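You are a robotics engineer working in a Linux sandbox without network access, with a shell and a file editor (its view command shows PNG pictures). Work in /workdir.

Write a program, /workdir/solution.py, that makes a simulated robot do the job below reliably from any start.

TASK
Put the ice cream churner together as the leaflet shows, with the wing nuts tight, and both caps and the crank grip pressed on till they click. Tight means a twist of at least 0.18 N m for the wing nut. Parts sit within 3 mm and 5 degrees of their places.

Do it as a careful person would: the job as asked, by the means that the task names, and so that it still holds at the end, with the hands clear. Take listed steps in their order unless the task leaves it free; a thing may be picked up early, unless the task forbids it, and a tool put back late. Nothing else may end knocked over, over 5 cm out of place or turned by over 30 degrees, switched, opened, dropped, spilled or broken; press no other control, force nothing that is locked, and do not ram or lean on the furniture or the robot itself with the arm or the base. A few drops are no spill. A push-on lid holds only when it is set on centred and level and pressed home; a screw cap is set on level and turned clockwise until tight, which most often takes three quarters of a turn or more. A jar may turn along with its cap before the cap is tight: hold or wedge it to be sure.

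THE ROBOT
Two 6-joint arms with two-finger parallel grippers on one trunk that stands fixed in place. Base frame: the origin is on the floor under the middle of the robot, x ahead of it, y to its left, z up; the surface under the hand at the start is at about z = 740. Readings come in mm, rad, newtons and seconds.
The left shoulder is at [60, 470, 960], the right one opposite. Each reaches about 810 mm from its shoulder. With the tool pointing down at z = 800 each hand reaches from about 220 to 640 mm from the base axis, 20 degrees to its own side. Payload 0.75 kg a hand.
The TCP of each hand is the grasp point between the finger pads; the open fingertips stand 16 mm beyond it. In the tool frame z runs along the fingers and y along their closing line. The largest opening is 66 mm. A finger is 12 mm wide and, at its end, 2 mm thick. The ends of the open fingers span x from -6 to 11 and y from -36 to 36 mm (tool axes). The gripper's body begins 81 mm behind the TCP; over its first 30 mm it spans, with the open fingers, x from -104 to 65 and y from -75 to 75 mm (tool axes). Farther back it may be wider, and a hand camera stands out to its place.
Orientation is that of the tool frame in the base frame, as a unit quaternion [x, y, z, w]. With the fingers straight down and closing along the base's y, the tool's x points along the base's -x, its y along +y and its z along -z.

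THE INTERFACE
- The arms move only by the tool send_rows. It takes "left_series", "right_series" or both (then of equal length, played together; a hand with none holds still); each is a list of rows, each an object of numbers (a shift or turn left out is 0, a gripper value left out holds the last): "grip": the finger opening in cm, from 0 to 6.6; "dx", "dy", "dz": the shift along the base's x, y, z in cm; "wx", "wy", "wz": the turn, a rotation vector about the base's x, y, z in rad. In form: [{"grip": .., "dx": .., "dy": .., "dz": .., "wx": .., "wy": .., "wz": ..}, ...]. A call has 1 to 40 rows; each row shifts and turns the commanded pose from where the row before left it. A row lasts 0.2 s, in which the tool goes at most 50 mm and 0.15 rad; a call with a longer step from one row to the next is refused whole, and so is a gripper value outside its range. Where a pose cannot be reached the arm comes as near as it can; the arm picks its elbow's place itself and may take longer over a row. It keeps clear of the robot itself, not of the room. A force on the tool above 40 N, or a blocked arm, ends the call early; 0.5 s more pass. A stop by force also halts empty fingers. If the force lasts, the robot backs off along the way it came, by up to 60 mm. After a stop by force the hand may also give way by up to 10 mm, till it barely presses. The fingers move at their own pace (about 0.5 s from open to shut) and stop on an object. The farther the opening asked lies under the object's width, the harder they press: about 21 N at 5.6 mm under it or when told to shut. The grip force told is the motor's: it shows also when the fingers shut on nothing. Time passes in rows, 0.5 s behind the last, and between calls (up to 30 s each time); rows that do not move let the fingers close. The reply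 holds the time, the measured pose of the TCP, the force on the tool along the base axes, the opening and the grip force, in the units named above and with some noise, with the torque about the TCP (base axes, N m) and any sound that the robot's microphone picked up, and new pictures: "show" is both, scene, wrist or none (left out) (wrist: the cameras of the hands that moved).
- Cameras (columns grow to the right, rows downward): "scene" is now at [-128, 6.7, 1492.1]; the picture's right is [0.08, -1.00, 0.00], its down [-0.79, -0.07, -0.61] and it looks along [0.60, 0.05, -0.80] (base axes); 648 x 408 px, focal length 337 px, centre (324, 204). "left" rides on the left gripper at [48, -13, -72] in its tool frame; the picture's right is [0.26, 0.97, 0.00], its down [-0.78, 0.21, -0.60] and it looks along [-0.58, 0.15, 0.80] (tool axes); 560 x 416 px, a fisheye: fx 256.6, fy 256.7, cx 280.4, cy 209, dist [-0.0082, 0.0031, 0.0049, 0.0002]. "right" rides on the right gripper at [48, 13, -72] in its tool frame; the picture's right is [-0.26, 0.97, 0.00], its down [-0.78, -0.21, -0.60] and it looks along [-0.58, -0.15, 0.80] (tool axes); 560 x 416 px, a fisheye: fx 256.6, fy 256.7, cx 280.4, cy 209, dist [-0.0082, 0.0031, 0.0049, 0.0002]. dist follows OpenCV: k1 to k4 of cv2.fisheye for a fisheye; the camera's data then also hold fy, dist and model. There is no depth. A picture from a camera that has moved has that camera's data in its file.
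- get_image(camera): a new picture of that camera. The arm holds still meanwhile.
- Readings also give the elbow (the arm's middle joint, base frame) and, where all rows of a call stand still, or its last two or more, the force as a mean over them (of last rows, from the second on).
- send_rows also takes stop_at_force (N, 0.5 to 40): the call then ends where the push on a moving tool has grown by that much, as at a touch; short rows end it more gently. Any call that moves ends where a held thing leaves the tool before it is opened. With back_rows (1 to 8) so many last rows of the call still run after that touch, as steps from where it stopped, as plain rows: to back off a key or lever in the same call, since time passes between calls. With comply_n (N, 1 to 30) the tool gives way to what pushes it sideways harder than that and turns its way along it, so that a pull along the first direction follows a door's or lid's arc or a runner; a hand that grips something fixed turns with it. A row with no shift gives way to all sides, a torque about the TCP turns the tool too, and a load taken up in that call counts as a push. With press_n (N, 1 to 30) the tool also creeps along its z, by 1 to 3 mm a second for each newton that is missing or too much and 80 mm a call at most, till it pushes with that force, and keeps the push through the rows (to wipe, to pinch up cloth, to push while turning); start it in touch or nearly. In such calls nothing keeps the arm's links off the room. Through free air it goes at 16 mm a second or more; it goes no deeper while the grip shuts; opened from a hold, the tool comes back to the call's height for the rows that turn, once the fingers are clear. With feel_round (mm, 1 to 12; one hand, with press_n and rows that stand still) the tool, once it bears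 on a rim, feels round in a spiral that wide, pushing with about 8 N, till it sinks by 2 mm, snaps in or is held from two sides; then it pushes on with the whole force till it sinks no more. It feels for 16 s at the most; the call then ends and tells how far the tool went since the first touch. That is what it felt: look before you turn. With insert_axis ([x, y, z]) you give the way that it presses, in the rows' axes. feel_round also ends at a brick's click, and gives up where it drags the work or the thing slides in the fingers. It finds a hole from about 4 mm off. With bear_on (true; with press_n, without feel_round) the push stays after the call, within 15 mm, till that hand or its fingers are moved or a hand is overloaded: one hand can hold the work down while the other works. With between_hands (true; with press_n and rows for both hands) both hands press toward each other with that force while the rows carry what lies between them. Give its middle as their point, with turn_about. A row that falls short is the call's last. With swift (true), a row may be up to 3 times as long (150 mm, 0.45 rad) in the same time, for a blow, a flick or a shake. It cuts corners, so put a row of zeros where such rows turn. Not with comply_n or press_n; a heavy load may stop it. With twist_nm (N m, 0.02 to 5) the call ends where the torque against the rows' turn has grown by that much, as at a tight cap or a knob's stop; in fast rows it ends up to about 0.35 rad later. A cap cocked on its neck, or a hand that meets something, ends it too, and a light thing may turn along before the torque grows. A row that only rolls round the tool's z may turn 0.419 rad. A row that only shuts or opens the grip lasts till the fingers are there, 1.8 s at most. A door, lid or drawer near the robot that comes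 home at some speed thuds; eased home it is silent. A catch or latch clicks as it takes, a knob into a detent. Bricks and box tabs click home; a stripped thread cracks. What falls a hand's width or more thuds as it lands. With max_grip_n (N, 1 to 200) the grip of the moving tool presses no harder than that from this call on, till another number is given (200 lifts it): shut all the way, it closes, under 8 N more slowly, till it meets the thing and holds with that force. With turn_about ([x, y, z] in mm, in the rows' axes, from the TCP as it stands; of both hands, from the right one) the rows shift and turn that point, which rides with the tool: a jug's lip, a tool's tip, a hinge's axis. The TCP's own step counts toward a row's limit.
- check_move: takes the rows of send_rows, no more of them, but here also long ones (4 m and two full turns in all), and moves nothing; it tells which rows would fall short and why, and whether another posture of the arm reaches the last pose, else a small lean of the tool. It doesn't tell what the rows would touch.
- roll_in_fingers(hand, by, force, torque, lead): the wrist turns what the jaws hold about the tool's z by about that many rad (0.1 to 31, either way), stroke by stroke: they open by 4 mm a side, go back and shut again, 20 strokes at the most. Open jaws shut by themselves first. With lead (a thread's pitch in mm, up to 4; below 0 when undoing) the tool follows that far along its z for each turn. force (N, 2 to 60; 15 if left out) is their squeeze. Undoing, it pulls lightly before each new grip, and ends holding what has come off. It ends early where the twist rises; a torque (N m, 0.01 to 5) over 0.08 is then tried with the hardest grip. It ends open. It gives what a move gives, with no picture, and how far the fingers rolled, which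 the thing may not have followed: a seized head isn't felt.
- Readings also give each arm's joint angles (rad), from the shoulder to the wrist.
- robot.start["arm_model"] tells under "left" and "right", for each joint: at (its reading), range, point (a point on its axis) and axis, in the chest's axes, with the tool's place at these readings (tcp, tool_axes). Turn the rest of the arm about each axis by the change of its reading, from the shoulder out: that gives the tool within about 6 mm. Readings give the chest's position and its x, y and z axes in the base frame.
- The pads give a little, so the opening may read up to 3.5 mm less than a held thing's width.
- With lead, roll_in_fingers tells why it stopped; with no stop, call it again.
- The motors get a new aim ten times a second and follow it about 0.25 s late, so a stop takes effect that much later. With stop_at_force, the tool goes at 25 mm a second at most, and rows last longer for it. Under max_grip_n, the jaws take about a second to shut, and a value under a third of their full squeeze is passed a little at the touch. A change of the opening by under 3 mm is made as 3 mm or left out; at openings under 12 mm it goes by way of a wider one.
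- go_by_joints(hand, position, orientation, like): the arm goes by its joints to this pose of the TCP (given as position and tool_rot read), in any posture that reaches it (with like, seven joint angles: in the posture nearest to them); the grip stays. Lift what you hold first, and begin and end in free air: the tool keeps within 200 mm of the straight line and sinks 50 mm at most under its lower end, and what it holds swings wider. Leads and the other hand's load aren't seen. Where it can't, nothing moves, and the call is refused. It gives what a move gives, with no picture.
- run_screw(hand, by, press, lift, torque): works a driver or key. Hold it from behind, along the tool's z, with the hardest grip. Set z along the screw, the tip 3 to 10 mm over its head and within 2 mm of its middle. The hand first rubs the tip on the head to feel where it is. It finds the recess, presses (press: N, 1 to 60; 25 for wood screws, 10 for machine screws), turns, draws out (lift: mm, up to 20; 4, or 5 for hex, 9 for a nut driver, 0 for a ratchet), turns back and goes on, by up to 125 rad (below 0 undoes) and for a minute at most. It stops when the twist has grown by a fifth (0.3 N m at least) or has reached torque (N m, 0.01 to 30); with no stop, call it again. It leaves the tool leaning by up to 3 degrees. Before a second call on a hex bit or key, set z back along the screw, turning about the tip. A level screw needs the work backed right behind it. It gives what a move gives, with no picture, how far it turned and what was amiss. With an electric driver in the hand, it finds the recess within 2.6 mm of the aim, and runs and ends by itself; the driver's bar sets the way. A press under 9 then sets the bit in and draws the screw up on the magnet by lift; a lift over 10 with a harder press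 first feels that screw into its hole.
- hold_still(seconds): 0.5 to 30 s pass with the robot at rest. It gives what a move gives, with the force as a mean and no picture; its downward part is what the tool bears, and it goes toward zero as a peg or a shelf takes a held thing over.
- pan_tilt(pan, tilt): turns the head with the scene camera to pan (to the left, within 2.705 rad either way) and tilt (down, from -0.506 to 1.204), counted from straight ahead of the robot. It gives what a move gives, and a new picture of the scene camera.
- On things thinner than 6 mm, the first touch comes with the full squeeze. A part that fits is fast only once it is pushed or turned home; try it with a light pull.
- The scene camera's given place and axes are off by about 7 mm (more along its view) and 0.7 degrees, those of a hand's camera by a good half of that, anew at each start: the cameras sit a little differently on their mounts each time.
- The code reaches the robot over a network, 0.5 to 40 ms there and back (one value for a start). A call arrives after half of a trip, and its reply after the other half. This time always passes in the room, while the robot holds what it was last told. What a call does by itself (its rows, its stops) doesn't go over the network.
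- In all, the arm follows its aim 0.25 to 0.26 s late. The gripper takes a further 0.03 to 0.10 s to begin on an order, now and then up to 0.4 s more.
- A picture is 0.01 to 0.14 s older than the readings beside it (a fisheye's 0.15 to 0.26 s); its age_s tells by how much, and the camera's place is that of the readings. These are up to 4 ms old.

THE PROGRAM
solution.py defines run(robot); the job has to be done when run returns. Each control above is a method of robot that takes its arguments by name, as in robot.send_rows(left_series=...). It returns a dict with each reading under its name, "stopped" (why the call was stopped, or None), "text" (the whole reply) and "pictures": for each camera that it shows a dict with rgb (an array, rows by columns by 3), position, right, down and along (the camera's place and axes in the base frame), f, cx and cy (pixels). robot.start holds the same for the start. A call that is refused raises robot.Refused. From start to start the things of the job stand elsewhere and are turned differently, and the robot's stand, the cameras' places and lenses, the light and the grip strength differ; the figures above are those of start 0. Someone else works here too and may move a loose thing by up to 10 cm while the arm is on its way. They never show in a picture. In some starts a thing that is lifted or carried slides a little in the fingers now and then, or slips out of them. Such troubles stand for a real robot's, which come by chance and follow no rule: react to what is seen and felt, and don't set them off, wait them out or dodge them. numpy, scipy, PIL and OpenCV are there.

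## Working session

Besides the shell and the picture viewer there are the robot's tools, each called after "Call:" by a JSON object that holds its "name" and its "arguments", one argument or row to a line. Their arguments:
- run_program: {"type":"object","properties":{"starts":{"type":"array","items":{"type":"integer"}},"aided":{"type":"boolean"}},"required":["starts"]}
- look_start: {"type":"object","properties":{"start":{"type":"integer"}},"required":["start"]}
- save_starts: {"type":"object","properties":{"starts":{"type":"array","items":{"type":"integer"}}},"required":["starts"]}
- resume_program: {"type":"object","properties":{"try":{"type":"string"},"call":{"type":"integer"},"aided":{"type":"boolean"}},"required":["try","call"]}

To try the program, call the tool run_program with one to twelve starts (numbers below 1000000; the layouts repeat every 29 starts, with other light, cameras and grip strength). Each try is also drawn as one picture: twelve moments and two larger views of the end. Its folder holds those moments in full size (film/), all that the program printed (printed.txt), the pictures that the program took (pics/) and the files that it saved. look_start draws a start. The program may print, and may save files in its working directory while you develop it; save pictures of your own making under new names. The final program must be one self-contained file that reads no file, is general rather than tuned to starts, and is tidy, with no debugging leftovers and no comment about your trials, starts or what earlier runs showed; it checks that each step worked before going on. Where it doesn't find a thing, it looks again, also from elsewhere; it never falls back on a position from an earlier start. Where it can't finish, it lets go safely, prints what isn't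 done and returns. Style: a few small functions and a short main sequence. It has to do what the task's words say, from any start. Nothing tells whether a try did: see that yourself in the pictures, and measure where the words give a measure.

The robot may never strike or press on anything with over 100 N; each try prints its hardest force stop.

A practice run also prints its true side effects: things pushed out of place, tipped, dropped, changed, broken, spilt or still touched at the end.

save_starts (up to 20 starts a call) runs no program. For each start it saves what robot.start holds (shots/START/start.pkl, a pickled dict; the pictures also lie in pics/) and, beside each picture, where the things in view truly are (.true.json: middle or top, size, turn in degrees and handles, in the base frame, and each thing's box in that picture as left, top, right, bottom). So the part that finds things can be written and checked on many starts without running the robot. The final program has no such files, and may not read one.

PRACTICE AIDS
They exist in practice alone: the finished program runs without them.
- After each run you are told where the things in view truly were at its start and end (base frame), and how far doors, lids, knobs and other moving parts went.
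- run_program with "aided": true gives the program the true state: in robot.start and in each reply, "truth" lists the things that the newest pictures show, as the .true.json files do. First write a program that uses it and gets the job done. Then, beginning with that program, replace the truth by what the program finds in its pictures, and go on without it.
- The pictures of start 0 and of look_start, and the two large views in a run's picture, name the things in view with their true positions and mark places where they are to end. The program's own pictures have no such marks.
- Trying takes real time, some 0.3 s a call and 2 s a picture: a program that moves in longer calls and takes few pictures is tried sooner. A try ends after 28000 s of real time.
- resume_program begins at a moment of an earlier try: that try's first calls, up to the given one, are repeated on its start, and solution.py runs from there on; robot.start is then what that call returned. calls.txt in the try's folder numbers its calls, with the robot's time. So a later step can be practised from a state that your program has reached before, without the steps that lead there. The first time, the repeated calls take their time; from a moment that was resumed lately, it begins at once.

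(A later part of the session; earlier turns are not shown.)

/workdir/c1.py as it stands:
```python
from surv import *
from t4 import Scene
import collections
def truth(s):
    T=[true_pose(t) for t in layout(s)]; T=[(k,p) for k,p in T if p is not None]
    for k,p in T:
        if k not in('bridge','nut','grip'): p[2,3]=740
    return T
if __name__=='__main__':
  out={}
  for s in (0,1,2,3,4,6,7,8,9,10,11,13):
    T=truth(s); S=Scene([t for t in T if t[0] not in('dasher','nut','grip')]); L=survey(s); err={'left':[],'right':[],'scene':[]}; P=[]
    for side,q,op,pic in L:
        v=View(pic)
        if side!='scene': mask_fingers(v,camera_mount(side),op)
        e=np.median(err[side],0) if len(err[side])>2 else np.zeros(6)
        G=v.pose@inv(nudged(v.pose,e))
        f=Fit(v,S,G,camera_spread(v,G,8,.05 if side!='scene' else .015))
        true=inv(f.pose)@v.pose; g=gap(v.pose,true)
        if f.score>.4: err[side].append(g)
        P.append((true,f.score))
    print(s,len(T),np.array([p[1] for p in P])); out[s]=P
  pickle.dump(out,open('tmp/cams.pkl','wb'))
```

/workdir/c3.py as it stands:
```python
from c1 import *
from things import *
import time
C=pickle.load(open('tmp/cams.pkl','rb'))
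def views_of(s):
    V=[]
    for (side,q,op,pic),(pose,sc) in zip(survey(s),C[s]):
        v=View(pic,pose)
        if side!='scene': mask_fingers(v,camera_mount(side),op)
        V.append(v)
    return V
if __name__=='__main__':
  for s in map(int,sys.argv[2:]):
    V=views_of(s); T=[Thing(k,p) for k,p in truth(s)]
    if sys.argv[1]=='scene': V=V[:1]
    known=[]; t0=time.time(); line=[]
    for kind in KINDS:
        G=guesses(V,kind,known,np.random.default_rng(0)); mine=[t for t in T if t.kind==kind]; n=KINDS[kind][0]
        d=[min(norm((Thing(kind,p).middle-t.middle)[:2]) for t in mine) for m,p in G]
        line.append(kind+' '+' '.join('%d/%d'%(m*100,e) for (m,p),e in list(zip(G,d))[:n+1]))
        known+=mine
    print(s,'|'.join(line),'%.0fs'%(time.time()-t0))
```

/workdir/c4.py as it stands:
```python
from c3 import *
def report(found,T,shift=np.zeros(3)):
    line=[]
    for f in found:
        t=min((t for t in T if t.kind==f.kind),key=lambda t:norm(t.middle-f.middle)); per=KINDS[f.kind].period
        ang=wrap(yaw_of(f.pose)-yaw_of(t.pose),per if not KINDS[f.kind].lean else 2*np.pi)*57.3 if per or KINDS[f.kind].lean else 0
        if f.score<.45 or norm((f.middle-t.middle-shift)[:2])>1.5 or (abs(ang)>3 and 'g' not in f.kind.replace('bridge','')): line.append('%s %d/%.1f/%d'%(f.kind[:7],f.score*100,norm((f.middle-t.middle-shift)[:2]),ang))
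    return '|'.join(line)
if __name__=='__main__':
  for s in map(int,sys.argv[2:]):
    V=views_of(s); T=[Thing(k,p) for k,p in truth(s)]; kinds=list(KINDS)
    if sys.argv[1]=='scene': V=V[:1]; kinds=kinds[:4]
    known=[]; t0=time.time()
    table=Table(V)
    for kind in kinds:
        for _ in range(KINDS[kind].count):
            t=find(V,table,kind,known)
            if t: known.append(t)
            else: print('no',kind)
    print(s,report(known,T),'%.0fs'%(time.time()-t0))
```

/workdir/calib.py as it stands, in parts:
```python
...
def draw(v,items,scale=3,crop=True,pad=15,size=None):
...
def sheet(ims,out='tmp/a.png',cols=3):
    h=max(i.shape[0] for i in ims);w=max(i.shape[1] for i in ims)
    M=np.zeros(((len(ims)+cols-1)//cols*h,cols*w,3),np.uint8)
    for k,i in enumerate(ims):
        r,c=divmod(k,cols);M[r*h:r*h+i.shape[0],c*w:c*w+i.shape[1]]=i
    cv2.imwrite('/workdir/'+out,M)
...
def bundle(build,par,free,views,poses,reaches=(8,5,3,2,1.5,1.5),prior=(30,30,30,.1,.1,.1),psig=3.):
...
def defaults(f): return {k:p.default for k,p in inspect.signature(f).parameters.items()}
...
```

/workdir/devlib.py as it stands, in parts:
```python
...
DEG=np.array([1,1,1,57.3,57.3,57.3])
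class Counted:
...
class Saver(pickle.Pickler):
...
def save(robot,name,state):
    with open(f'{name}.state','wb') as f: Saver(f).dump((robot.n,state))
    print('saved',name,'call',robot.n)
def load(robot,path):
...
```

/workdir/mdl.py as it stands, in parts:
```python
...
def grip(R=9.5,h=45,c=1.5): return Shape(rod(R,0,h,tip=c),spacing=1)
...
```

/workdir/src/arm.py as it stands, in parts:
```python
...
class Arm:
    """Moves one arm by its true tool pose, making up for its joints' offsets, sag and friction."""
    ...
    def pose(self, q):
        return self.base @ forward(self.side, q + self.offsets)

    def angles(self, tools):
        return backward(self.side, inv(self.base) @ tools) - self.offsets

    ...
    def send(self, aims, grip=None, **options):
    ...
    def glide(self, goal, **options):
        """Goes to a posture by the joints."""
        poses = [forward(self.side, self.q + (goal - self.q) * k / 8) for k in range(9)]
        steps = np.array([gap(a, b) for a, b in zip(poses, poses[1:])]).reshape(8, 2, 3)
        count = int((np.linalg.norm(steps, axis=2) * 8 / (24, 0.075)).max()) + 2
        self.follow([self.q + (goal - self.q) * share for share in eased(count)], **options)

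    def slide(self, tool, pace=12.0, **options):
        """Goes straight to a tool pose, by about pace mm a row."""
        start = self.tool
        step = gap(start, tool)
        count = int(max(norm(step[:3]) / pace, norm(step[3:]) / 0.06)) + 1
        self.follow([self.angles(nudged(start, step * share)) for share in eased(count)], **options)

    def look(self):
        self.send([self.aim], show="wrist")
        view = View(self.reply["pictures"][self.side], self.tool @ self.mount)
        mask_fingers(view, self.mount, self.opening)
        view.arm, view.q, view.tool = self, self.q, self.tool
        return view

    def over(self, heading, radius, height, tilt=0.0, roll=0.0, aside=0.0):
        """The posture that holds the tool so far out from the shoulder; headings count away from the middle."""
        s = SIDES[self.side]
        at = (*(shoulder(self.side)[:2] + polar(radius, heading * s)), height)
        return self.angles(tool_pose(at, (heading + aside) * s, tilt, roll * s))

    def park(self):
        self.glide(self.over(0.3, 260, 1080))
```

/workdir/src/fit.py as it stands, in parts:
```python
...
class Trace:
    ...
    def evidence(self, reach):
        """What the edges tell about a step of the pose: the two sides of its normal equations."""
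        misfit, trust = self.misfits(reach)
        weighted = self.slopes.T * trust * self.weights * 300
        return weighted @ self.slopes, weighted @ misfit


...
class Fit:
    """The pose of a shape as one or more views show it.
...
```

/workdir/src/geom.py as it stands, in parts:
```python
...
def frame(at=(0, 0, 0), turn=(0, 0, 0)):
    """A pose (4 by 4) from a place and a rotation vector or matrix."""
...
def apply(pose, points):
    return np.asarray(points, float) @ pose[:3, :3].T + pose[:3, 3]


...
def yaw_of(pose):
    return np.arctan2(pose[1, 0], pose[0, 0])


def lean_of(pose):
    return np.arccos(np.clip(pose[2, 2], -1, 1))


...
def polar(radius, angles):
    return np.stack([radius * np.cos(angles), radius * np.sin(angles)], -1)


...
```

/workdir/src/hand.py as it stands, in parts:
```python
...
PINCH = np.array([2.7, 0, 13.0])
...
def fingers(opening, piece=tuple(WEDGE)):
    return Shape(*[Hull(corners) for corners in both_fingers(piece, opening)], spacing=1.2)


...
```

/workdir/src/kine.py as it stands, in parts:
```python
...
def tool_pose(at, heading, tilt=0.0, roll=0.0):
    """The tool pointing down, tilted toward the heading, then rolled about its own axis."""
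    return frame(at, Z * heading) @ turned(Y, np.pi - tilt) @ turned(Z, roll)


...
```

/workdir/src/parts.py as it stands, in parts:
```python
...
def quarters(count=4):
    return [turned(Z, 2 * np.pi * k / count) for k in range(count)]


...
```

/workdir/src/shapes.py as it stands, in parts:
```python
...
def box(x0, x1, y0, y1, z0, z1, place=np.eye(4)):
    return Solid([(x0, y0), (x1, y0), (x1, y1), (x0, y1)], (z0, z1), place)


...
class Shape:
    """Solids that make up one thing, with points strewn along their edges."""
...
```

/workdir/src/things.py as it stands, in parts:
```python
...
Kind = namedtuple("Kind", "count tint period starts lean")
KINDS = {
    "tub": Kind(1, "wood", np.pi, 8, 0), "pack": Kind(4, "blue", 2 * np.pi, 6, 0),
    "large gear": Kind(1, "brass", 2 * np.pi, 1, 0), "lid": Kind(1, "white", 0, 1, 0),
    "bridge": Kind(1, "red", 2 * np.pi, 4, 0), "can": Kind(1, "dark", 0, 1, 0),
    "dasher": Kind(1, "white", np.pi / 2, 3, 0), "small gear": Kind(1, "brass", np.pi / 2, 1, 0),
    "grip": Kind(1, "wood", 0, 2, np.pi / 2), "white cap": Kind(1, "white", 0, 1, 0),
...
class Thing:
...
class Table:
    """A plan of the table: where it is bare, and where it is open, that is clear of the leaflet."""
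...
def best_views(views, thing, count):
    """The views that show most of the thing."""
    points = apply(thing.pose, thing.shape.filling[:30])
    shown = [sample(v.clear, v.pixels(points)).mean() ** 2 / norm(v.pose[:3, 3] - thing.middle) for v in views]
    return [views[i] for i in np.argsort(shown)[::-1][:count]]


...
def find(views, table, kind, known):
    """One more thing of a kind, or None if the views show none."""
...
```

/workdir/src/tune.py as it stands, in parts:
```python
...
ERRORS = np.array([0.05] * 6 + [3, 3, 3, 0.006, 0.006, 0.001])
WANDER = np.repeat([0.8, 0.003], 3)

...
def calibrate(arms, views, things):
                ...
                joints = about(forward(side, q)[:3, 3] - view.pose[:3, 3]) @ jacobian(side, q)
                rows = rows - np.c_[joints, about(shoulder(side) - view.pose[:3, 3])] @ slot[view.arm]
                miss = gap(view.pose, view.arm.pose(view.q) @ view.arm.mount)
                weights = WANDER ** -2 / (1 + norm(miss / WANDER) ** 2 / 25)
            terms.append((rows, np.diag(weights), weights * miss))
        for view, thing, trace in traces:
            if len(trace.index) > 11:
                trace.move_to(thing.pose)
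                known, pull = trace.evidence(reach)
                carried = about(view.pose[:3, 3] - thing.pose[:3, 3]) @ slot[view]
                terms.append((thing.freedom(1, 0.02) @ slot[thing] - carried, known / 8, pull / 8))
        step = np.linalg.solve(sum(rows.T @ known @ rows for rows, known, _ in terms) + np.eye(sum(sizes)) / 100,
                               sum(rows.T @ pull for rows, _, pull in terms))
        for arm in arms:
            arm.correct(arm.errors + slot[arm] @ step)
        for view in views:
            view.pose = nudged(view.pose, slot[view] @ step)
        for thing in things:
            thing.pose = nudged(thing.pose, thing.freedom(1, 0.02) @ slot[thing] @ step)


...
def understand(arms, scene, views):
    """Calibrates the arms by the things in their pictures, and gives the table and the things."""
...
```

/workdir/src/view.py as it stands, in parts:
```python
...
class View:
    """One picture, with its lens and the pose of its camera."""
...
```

Call:
{"name": "run_program", "arguments": {
  "starts": [13]
}}

```text
start 13: the program ran to its end; ended at 188 s after 52 calls; force stops 0; side effects: none; picture: runs/016_start13/film.png
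truly, at the start (base frame, mm): churn tub middle [585.0, 30.0, 823.0], turned 179.0 degrees; cold pack middle [550.0, 461.0, 789.0], turned 107.0 degrees; cold pack middle [595.0, 162.0, 789.0], turned -61.0 degrees; cold pack middle [443.0, 316.0, 789.0], turned -37.0 degrees; cold pack middle [703.0, 499.0, 789.0], turned -132.0 degrees; churn can middle [420.0, 506.0, 797.0], turned 48.0 degrees; churn dasher middle [629.0, 358.0, 826.0], turned 135.0 degrees; churn lid middle [416.0, 139.0, 753.0], turned 81.0 degrees; churn bridge middle [660.0, -177.0, 768.0], turned -55.0 degrees; small gear middle [390.0, -297.0, 750.0], turned -6.0 degrees; large gear middle [442.0, -194.0, 754.0], turned -115.0 degrees; wing nut middle [609.0, -322.0, 746.0], turned 17.0 degrees; wing nut middle [481.0, -104.0, 746.0], turned -139.0 degrees; white shaft cap middle [395.0, -23.0, 748.0], turned 172.0 degrees; black axle cap middle [450.0, 39.0, 748.0], turned 172.0 degrees; wooden crank grip middle [417.0, -372.0, 749.0], turned -173.0 degrees
truly, at the end (base frame, mm): churn tub middle [585.0, 30.0, 823.0], turned 179.0 degrees; cold pack middle [550.0, 461.0, 789.0], turned 107.0 degrees; cold pack middle [595.0, 162.0, 789.0], turned -61.0 degrees; cold pack middle [443.0, 316.0, 789.0], turned -37.0 degrees; cold pack middle [703.0, 499.0, 789.0], turned -132.0 degrees; churn can middle [420.0, 506.0, 797.0], turned 48.0 degrees; churn dasher middle [629.0, 358.0, 826.0], turned 135.0 degrees; churn lid middle [416.0, 139.0, 753.0], turned 81.0 degrees; churn bridge middle [660.0, -177.0, 768.0], turned -55.0 degrees; small gear middle [390.0, -297.0, 750.0], turned -6.0 degrees; large gear middle [442.0, -194.0, 754.0], turned -115.0 degrees; wing nut middle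 [609.0, -322.0, 746.0], turned 17.0 degrees; wing nut middle [481.0, -104.0, 746.0], turned -139.0 degrees; white shaft cap middle [395.0, -23.0, 748.0], turned 172.0 degrees; black axle cap middle [450.0, 39.0, 748.0], turned 172.0 degrees; wooden crank grip middle [417.0, -372.0, 749.0], turned -173.0 degrees
saved s call 39
```

```bash
cd /workdir && cat > c9.py <<'E'
from devlib import *
from calib import *
from hand import *
L=pickle.load(open('runs/016_start13/log.pkl','rb')); ims=[]
S=Shape(box(-104,65,-75,75,-111,-81),*fingers(66).solids,spacing=3)
for tool,pic in L:
    v=View(pic); v.rgb=np.uint8(255*(v.rgb/255.)**.55); ims.append(draw(v,[(S,tool)],size=540,pad=45))
sheet(ims)
E
python c9.py
```

```text
(no output)
```

View /workdir/tmp/a.png

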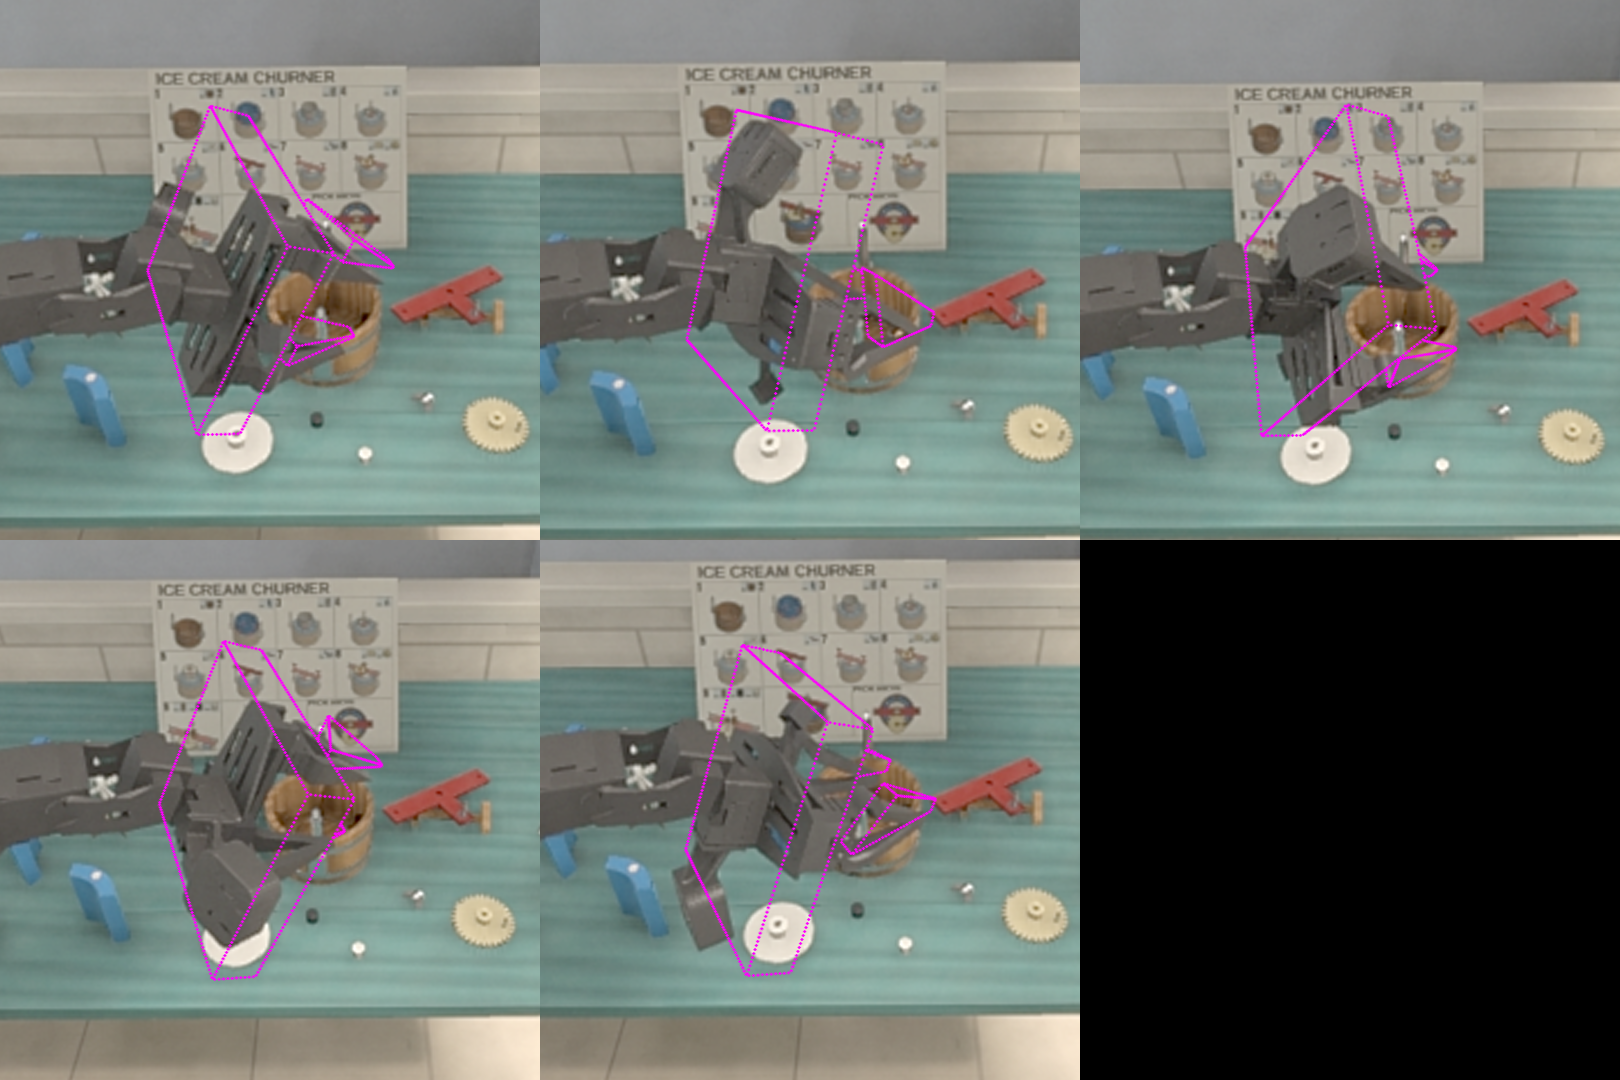

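```bash
cd /workdir
python layouts.py | cut -c1-420
```

```text
churn tub L: 22 of 29 [(685, 13, 'L'), (681, 20, 'L'), (669, 24, 'L'), (669, 15, 'L'), (663, 25, 'L'), (663, 18, 'L'), (634, 26, 'R'), (602, 2, 'L'), (598, 1, 'L'), (597, 14, 'L'), (596, 28, 'R'), (596, 12, 'L'), (584, 3, 'R')] min (440, 27, 'L')
cold pack L: 113 of 116 [(727, 4, 'L'), (711, 21, 'L'), (710, 0, 'L'), (707, 10, 'L'), (704, 21, 'L'), (685, 20, 'L'), (685, 9, 'R'), (668, 18, 'L'), (665, 19, 'R'), (660, 14, 'L'), (656, 0, 'L'), (655, 2, 'L'), (644, 23, 'L'), (643, 13, 'L'), (640, 15, 'L'), (640, 7, 'L'), (637, 10, 'L'), (635, 4, 'L'), (634, 11, 'L'), (628, 16, 'L'), (626, 25, 'L'), (626, 10, 'L'), (623, 26, 'L'), (620, 6, 'L'), (617, 13, 'L'), (61
churn can L: 29 of 29 [(582, 21, 'L')] min (242, 11, 'L')
churn dasher L: 26 of 29 [(689, 4, 'R'), (679, 3, 'R'), (657, 6, 'L'), (636, 17, 'L'), (633, 15, 'L'), (617, 9, 'L'), (595, 20, 'L'), (579, 13, 'L')] min (259, 5, 'L')
churn lid L: 28 of 29 [(583, 8, 'L')] min (180, 5, 'L')
churn bridge L: 1 of 29 [(712, 15, 'R'), (685, 18, 'R'), (667, 13, 'R'), (636, 1, 'R'), (629, 7, 'R'), (622, 22, 'R'), (620, 25, 'R'), (613, 21, 'R'), (605, 2, 'R'), (603, 11, 'L'), (596, 20, 'R'), (593, 17, 'R'), (590, 0, 'R'), (583, 8, 'R'), (580, 6, 'R')] min (425, 10, 'R')
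small gear L: 4 of 28 [(695, 7, 'L'), (641, 16, 'R'), (625, 5, 'L'), (597, 9, 'R')] min (227, 3, 'R')
large gear L: 3 of 29 [(700, 8, 'L'), (692, 27, 'R'), (690, 0, 'L'), (585, 15, 'R')] min (197, 28, 'R')
wing nut L: 7 of 57 [(697, 11, 'L'), (660, 8, 'R'), (654, 20, 'R'), (648, 7, 'L'), (621, 21, 'R'), (606, 11, 'R'), (588, 24, 'R')] min (231, 5, 'R')
white shaft cap L: 3 of 29 [(693, 23, 'R'), (653, 18, 'R'), (593, 20, 'L'), (593, 16, 'L'), (581, 4, 'R'), (577, 5, 'R')] min (172, 12, 'R')
black axle cap L: 4 of 29 [(619, 0, 'R'), (581, 13, 'L')] min (231, 22, 'R')
wooden crank grip L: 1 of 29 [(693, 21, 'R'), (627, 14, 'R'), (599, 4, 'R'), (581, 1, 'R')] min (179, 16, 'R')
wooden rest L: 0 of 2 [(677, 17, 'R')] min (512, 12, 'R')
```

View /workdir/tmp/a.png

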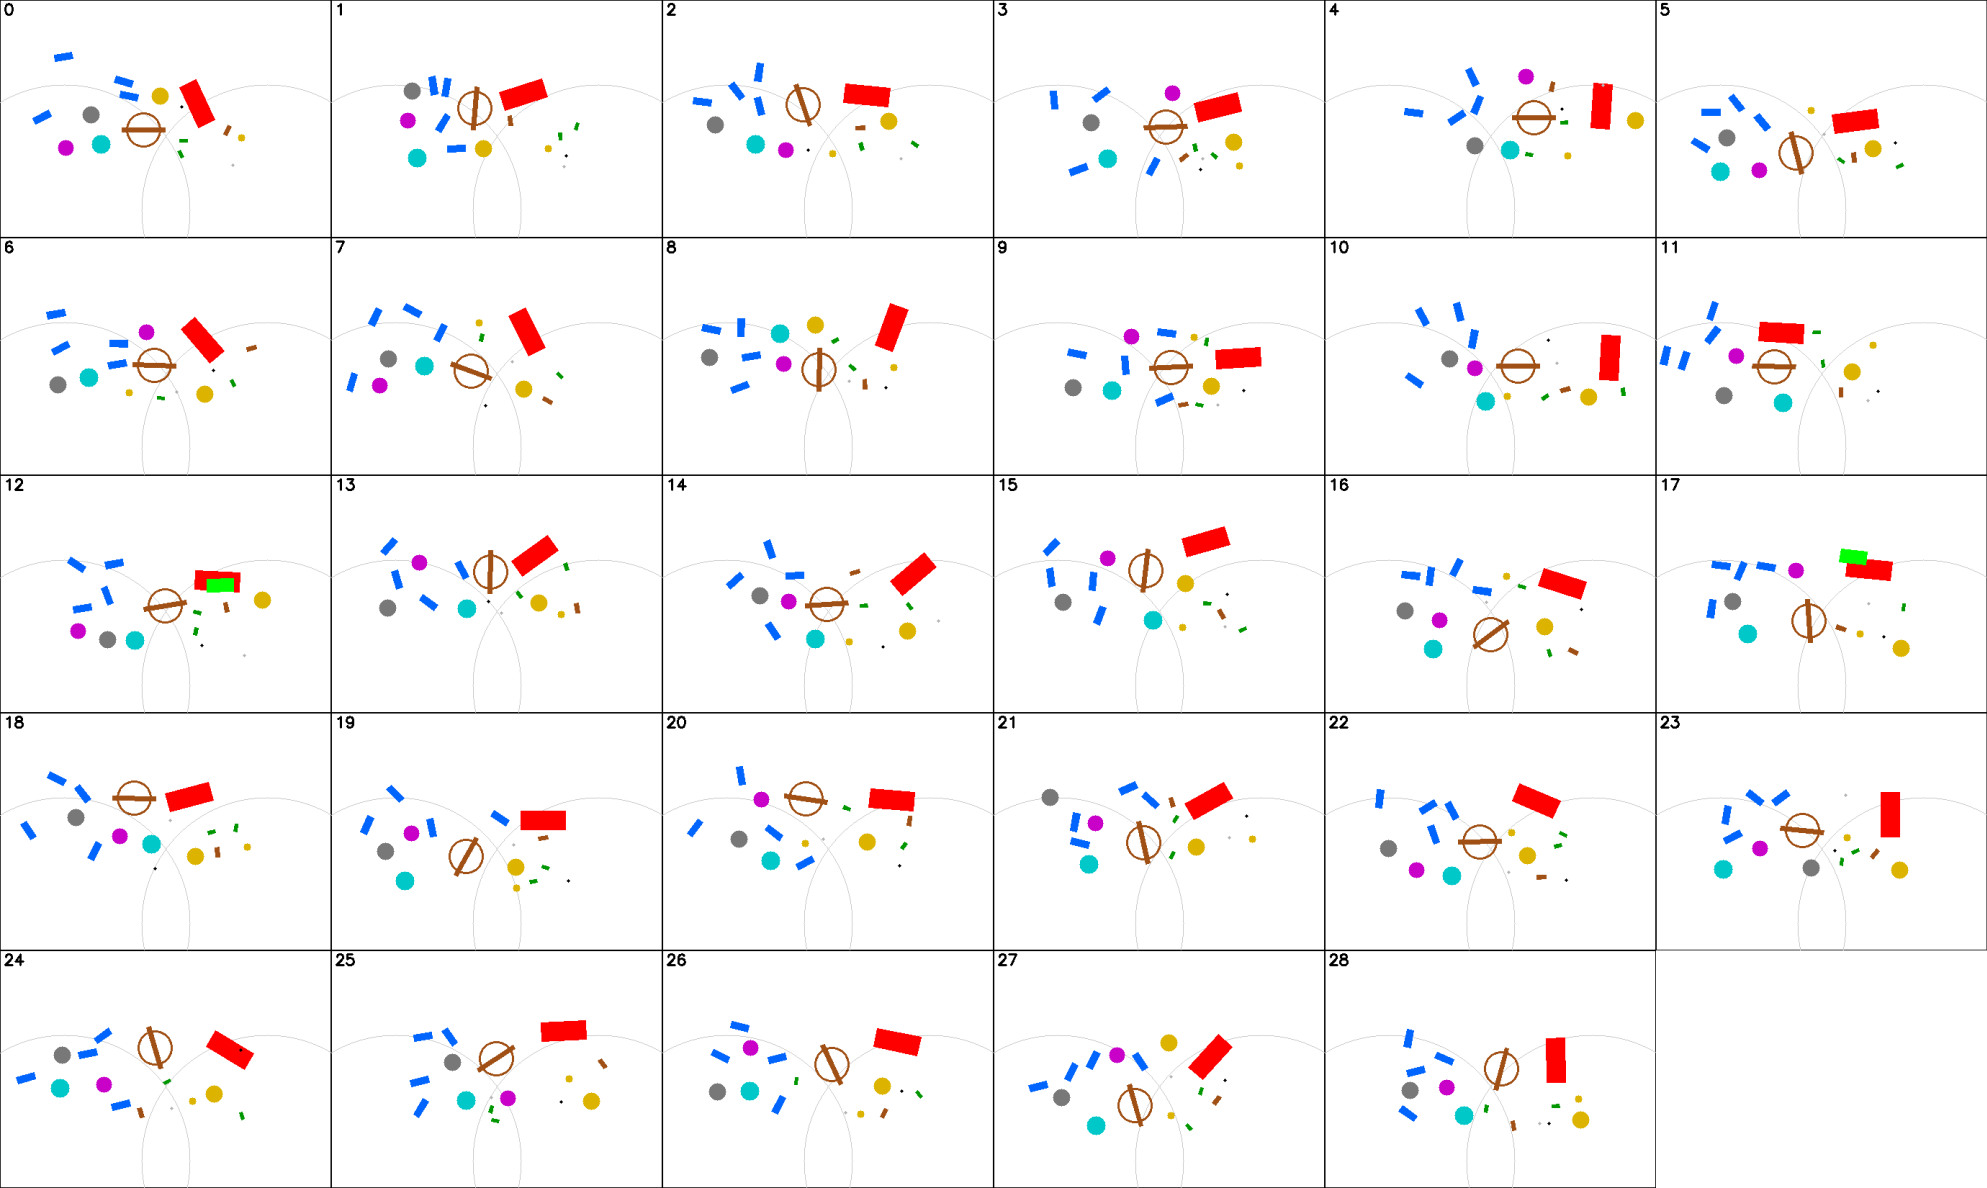

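```bash
cd /workdir && python - <<'E'
s=open('src/arm.py').read()
s=s.replace('''    def look(self):''','''    def grip(self, opening, **options):
        self.send([self.aim] * 2, grip=opening, **options)

    def look(self):''')
open('src/arm.py','w').write(s)
s=open('src/tune.py').read()
s=s.replace('''WANDER =''','''SURVEY = [(0.15, 290, 1000, 0, -0.3, 0), (0.05, 420, 1030, 0.35, 0.5, 0), (-0.45, 440, 1010, 0.35, 1.2, -0.9),
          (-0.5, 340, 980, 0, 2.5, 0), (-0.75, 520, 1040, 0.5, 0, 0), (-0.85, 450, 990, 0.35, -1.3, 1.2),
          (-1.1, 500, 980, 0.15, -0.4, 0), (-0.7, 360, 1020, 0.25, -2.4, -1.4)]
WANDER =''')
s+='''

def survey(robot, arms):
    """Looks the table over with the head and with both hands."""
    views = []
    for arm in arms:
        arm.park()
    scene = View(robot.pan_tilt(pan=0, tilt=0.9)["pictures"]["scene"])
    for arm in arms:
        for stance in SURVEY:
            arm.glide(arm.over(*stance))
            views.append(arm.look())
        arm.park()
    return understand(arms, scene, views)
'''
open('src/tune.py','w').write(s)
E
cat > solution.py <<'E'
import sys; sys.path.insert(0,'/workdir')
from devlib import *
from tune import *
def run(robot):
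    robot=Counted(robot)
    arms=[Arm(robot,s) for s in SIDES]
    table,things=survey(robot,arms)
    save(robot,'s',(arms,table,things))
    a=arms[0]; tub=things[0]
    def tell(t):
        r=a.reply; print(t,a.tool[:3,3],'op',a.opening,r['left_grip_force'],'F',r['left_wrist_force'],r['left_moment'],a.stopped)
    def seen():
        v=a.look(); f=Fit(v,tub.shape,a.tool@inv(T)@tub.pose,[6,6,6,.1,.1,.1]); print('   tub',gap(tub.pose,f.pose)*DEG,f.score); robot.get_image(camera='scene')
    ang=yaw_of(tub.pose)+np.pi/2
    if np.sin(ang)<0: ang+=np.pi
    T=tool_pose((*(tub.pose[:2,3]+polar(74,ang)),740+68),ang-np.pi/2)@frame(-PINCH)
    up=lambda d:frame(d)@T
    a.glide(a.angles(up((0,0,150)))); a.grip(30); a.slide(up((0,0,30))); a.slide(T); tell('down')
    a.grip(0); a.grip(0); tell('shut'); seen()
    a.slide(up((0,0,50)),pace=5); a.send([a.aim]*4); tell('up'); seen()
    a.slide(up((40,0,50)),pace=8); a.send([a.aim]*4); tell('carried'); seen()
    a.slide(up((40,0,0)),pace=5); a.send([a.aim]*4); tell('down'); seen()
    a.slide(up((-40,-70,0)),pace=8); a.send([a.aim]*4); tell('dragged'); seen()
    T2=frame(tub.pose[:3,3]+(-40,-70,0),Z*.7)@frame(-tub.pose[:3,3])@T
    a.slide(T2,pace=8); a.send([a.aim]*4); tell('turned'); seen()
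    a.grip(30); a.slide(frame((0,0,150))@T2); a.park()
E
```

```text
(no output)
```

Call:
{"name": "run_program", "arguments": {
  "starts": [5]
}}

```text
start 5: the program ran to its end; ended at 199 s after 70 calls; force stops 0; side effects: none; picture: runs/017_start5/film.png
truly, at the start (base frame, mm): churn tub middle [325.0, 117.0, 823.0], turned -166.0 degrees; cold pack middle [513.0, 512.0, 789.0], turned -180.0 degrees; cold pack middle [361.0, 560.0, 789.0], turned -32.0 degrees; cold pack middle [556.0, 394.0, 789.0], turned 128.0 degrees; cold pack middle [467.0, 275.0, 789.0], turned 129.0 degrees; churn can middle [395.0, 439.0, 797.0], turned 8.0 degrees; churn dasher middle [246.0, 289.0, 826.0], turned 177.0 degrees; churn lid middle [240.0, 470.0, 753.0], turned -116.0 degrees; churn bridge middle [472.0, -157.0, 773.0], turned -83.0 degrees; small gear middle [521.0, 47.0, 750.0], turned 56.0 degrees; large gear middle [345.0, -238.0, 754.0], turned -1.0 degrees; wing nut middle [265.0, -362.0, 746.0], turned 109.0 degrees; wing nut middle [290.0, -91.0, 746.0], turned 53.0 degrees; white shaft cap middle [411.0, -12.0, 748.0], turned -27.0 degrees; black axle cap middle [371.0, -340.0, 748.0], turned 75.0 degrees; wooden crank grip middle [304.0, -150.0, 749.0], turned -178.0 degrees
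truly, at the end (base frame, mm): churn tub middle [300.0, 50.0, 823.0], turned -126.0 degrees; cold pack middle [513.0, 512.0, 789.0], turned -180.0 degrees; cold pack middle [361.0, 560.0, 789.0], turned -32.0 degrees; cold pack middle [556.0, 394.0, 789.0], turned 128.0 degrees; cold pack middle [467.0, 275.0, 789.0], turned 129.0 degrees; churn can middle [395.0, 439.0, 797.0], turned 8.0 degrees; churn dasher middle [246.0, 289.0, 826.0], turned 177.0 degrees; churn lid middle [240.0, 470.0, 753.0], turned -116.0 degrees; churn bridge middle [472.0, -157.0, 773.0], turned -83.0 degrees; small gear middle [521.0, 47.0, 750.0], turned 56.0 degrees; large gear middle [345.0, -238.0, 754.0], turned -1.0 degrees; wing nut middle [265.0, -362.0, 746.0], turned 109.0 degrees; wing nut middle [290.0, -91.0, 746.0], turned 53.0 degrees; white shaft cap middle [411.0, -12.0, 748.0], turned -27.0 degrees; black axle cap middle [371.0, -340.0, 748.0], turned 75.0 degrees; wooden crank grip middle [304.0, -150.0, 749.0], turned -178.0 degrees
saved s call 39
down [310.68 188.65 827.06] op 29.9 0.1 F [1.4, -1.2, 2.6] [0.05, 0.06, 0.07] None
shut [311.07 191.31 827.39] op 8.8 31.7 F [-0.3, 1.6, 7.1] [0.11, 0.29, -0.2] None
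   tub [ 3.98 -1.84  2.07 -0.29 -0.19  1.08] 0.5505582335547418
up [304.67 198.81 860.99] op 10.5 32.2 F [1.9, -1.4, -11.2] [0.56, 0.27, -0.01] None
   tub [-4.88 22.4  20.63 10.52  3.11  3.04] 0.5079948662092878
carried [344.83 197.64 863.18] op 10.5 31.4 F [0.0, -0.9, -9.3] [0.6, 0.25, 0.07] None
   tub [34.83 20.54 22.44 10.05  3.39  3.04] 0.49063802745175283
down [349.5  193.76 828.2 ] op 8.8 31.8 F [-4.5, 5.3, 10.9] [0.11, 0.14, -0.2] None
   tub [44.62  1.01  1.39 -0.35 -0.2   3.1 ] 0.514655189402594
dragged [285.33 129.08 827.31] op 9.5 32.2 F [4.3, 3.8, 3.2] [0.11, -0.1, 0.38] None
   tub [ -5.49 -57.74   1.19  -0.67  -0.04   2.74] 0.464589370177243
turned [240.02  98.34 827.2 ] op 8.8 32.1 F [4.6, 4.1, 4.5] [0.04, -0.01, -0.01] None
   tub [-23.64 -67.2    1.09  -0.37  -0.3   39.55] 0.5599891169605519
```

```bash
cd /workdir
python - <<'E'
s=open('/workdir/src/tune.py').read()
s=s.replace('''                known, pull = trace.evidence(reach)
''','''                known, pull = trace.evidence(reach)
                depth = np.r_[thing.middle - view.pose[:3, 3], 0, 0, 0] * 0.03
                blind = np.eye(6) - np.outer(known @ depth, depth) / (depth @ known @ depth + 8)
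                known, pull = blind @ known, blind @ pull
''')
open('/workdir/src/tune.py','w').write(s)
s=open('/workdir/c8.py').read()
s=s.replace("    for arm in arms:\n        r=","""    print('    nuts',[(round(lean_of(t.pose)*57.3),round(np.arcsin(t.pose[2,0])*57.3),round(apply(t.pose,t.shape.points)[:,2].min()-740,1)) for t in things if t.kind in('nut','bridge')])
    import devlib; devlib.Saver(open(f'tmp/w{s}.pkl','wb')).dump((arms,table,things))
    for arm in arms:\n        r=""")
open('/workdir/c8.py','w').write(s)
E
export OMP_NUM_THREADS=1 OPENBLAS_NUM_THREADS=1; (python c8.py 0 1 2 3 6 7 > tmp/o1 2>&1 &  python c8.py 4 13 8 9 10 11 > tmp/o2 2>&1; wait); cat tmp/o1 tmp/o2 | sed 's/np.float64//g; s/ m \[.*\] r/ r/'
```

```text
Traceback (most recent call last):
  File "/workdir/c8.py", line 15, in <module>
    t0=time.time(); arms,V=offline(s); table,things=understand(arms,V[0],V[1:]); T=[Thing(k,p) for k,p in truth(s)]
                           ~~~~~~~^^^
  File "/workdir/c8.py", line 8, in offline
    for side,q,op,pic in survey(s):
                         ~~~~~~^^^
TypeError: survey() missing 1 required positional argument: 'arms'
Traceback (most recent call last):
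  File "/workdir/c8.py", line 15, in <module>
    t0=time.time(); arms,V=offline(s); table,things=understand(arms,V[0],V[1:]); T=[Thing(k,p) for k,p in truth(s)]
                           ~~~~~~~^^^
  File "/workdir/c8.py", line 8, in offline
    for side,q,op,pic in survey(s):
                         ~~~~~~^^^
TypeError: survey() missing 1 required positional argument: 'arms'
```

```bash
cd /workdir && sed -i 's/in survey(s):/in surv.survey(s):/; s/^from tune import \*/from tune import *\nimport surv/' c8.py && export OMP_NUM_THREADS=1 OPENBLAS_NUM_THREADS=1; (python c8.py 0 1 2 3 6 7 > tmp/o1 2>&1 &  python c8.py 4 13 8 9 10 11 > tmp/o2 2>&1; wait); cat tmp/o1 tmp/o2 | sed 's/np.float64//g; s/ m \[.*\] r/ r/; s/res \[.*\]//'
```

```text
0 16 shift 1.6 -5.1 scale 1.0007 rot -0.61  51s
    nuts [(0, 0, (-0.3)), (93, 0, (-1.0)), (96, 0, (-0.2))]
    [-0.03  0.31 -0.24 -1.92 -2.04 -2.07] [-1.55  2.42  1.1  -0.31  0.01 -0.  ] r 0.33 0.10
    [-1.26 -0.2  -0.03  2.25  1.56  1.14] [ 0.49 -3.1   0.14  0.08  0.02 -0.  ] r 0.20 0.04
1 16 shift -1.5 0.3 scale 0.9999 rot -0.18  48s
    nuts [(1, 1, (11.5)), (97, 0, (-0.5)), (96, 11, (-0.4))]
    [-0.72  0.03 -0.41  1.62  0.1  -2.59] [-1.12  0.9   0.1   0.03  0.2  -0.  ] r 0.22 0.08
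    [-0.92  0.09 -0.37  2.5   1.68  1.16] [ 0.64 -1.35  0.31  0.2   0.09 -0.  ] r 0.20 0.04
2 16 shift 6.4 3.5 scale 1.0025 rot 0.19  53s
    nuts [(0, 0, (12.8)), (99, 0, (0.5)), (97, -1, (-0.6))]
    [-1.12  0.27 -0.53  4.2  -1.36 -0.77] [-0.8  -0.58  0.39  0.21 -0.07 -0.  ] r 0.23 0.08
    [ 0.68  0.66 -0.71 -1.12 -1.65 -0.5 ] [-0.52  0.86  1.41 -0.08 -0.11  0.  ] r 0.23 0.05
3 16 shift 3.4 3.6 scale 1.0014 rot 0.62  51s
    nuts [(12, 1, (-0.1)), (96, 0, (-0.3)), (96, -1, (-0.6))]
    [ 0.6  -0.04  0.16  0.06  0.41  2.17] [ 0.28  0.76 -0.16 -0.04 -0.07  0.  ] r 0.23 0.06
    [ 0.19  0.09 -0.17  1.3  -2.16 -2.06] [-0.37 -1.09  0.21 -0.04 -0.18  0.  ] r 0.16 0.03
6 16 shift -0.4 -0.8 scale 0.9986 rot 0.03  54s
    nuts [(0, 0, (13.2)), (99, -1, (0.3)), (98, 0, (-0.2))]
    [ 0.94 -0.04 -0.19 -3.11  0.2   1.25] [ 0.09  2.08 -0.05 -0.26  0.17  0.  ] r 0.28 0.08
    [-0.61 -0.28 -0.12  2.    0.39  0.36] [ 0.99 -2.58 -0.02  0.17  0.33 -0.  ] r 0.21 0.04
7 16 shift 1.5 2.0 scale 1.0010 rot 0.14  56s
    nuts [(6, 5, (-0.3)), (96, 0, (0.2)), (98, 1, (0.0))]
    [-0.09  0.2  -0.11  0.95 -0.41  0.99] [-0.85  0.79  0.72  0.01 -0.08 -0.  ] r 0.24 0.08
    [-0.16  0.16 -0.02  0.9  -1.07  1.72] [-0.73 -0.74  1.28  0.09 -0.06 -0.  ] r 0.20 0.04
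4 16 shift -1.4 -0.1 scale 1.0009 rot 0.21  49s
    nuts [(7, -2, (-1.0)), (97, 0, (-0.3)), (97, 1, (0.4))]
    [ 0.87 -0.4   0.09 -1.94  1.37  1.95] [ 1.67  0.82 -0.16 -0.21  0.32  0.  ] r 0.16 0.05
    [ 0.52 -0.1  -0.32 -0.93  0.16  0.71] [-1.27 -1.02  0.12 -0.01  0.26  0.  ] r 0.12 0.04
13 16 shift 3.9 -4.1 scale 1.0012 rot -0.31  60s
    nuts [(7, -6, (-1.4)), (99, 2, (0.1)), (95, 1, (-1.2))]
    [ 0.89  0.21 -0.67 -3.29 -1.11  2.52] [-0.74  0.78  1.   -0.23  0.18  0.  ] r 0.33 0.08
    [ 0.21  0.06 -0.06 -1.77  0.06  0.15] [ 0.81 -0.49  1.72 -0.07  0.11  0.  ] r 0.24 0.04
8 16 shift 0.2 2.0 scale 0.9994 rot 0.09  58s
    nuts [(9, -5, (-1.3)), (94, -1, (-1.0)), (99, 0, (0.2))]
    [ 0.17  0.04  0.37 -0.15 -0.71  3.18] [-0.48  1.61  1.44  0.02 -0.18  0.  ] r 0.23 0.08
    [-0.83 -0.26  0.1   2.99 -0.56 -1.24] [ 0.01 -2.03  0.7   0.27  0.21 -0.  ] r 0.17 0.04
9 16 shift 4.1 0.2 scale 1.0020 rot 0.12  77s
    nuts [(0, 0, (-0.8)), (98, 1, (0.5)), (99, 2, (-0.2))]
    [ 0.52 -0.1  -0.49 -1.52 -0.41  0.9 ] [-0.08  1.94  0.34 -0.07  0.29  0.  ] r 0.28 0.10
    [-0.31  0.06 -0.6   1.05 -0.83 -3.04] [-0.42 -1.86  1.08  0.15  0.34 -0.  ] r 0.25 0.05
10 16 shift 2.9 3.8 scale 1.0002 rot 0.26  47s
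    nuts [(0, 0, (-1.3)), (97, 0, (-0.1)), (96, -1, (-2.3))]
    [ 0.08  0.03 -0.41  0.67  0.76  3.96] [ 0.69  1.75 -0.76 -0.09  0.15  0.  ] r 0.19 0.05
    [-1.07 -0.01 -0.83  4.27 -0.39 -0.5 ] [-0.31 -1.68 -1.27  0.33  0.33 -0.  ] r 0.28 0.04
11 16 shift -5.4 2.0 scale 1.0011 rot 0.40  57s
    nuts [(1, 0, (-1.3)), (99, 0, (0.1)), (97, 1, (-0.2))]
    [ 0.41  0.08 -0.04  0.15  2.57  0.26] [ 1.04 -0.08  0.8  -0.09  0.08  0.  ] r 0.36 0.10
    [ 1.07  0.59 -0.94 -2.34  1.48  1.38] [ 0.03 -0.22  0.35 -0.    0.04  0.  ] r 0.17 0.03
```

```bash
cd /workdir && cat > c10.py <<'E'
from c3 import *
from calib import bundle, defaults
def rest(L=61,W=30,H=14,t=12,w=8,h=8): return Shape(*[box(L-t,L,-W,W,0,H,q) for q in quarters(2)],box(t-L,L-t,-w,w,0,h))
SHAPES['rest']=rest(); KINDS['rest']=Kind(1,'wood',np.pi,4,0)
VV=[];PP=[]
for s in (0,9):
    V=views_of(s); T=[Thing(k,p) for k,p in truth(s)]; t=find(V,Table(V),'rest',T); print(t.score,t.pose[:3,3])
    for v in best_views(V,t,3): VV.append(v); PP.append(t.pose)
par,PP=bundle(rest,defaults(rest),list('LWHtwh'),VV,PP,reaches=(3,2,1.5,1.5),prior=(3,3,.3,.002,.002,.05))
S=rest(**par); sheet([draw(v,[(S,p)],size=400) for v,p in zip(VV,PP)])
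E
python c10.py
```

```text
0.5745485122820094 [ 642.82 -190.95  740.  ]
0.5061944923603453 [ 558.08 -330.41  740.  ]
med res 0.19342897268647924 {'L': 61.2, 'W': 29.87, 'H': 12.1, 't': 12.57, 'w': 8.47, 'h': 3.08}
```

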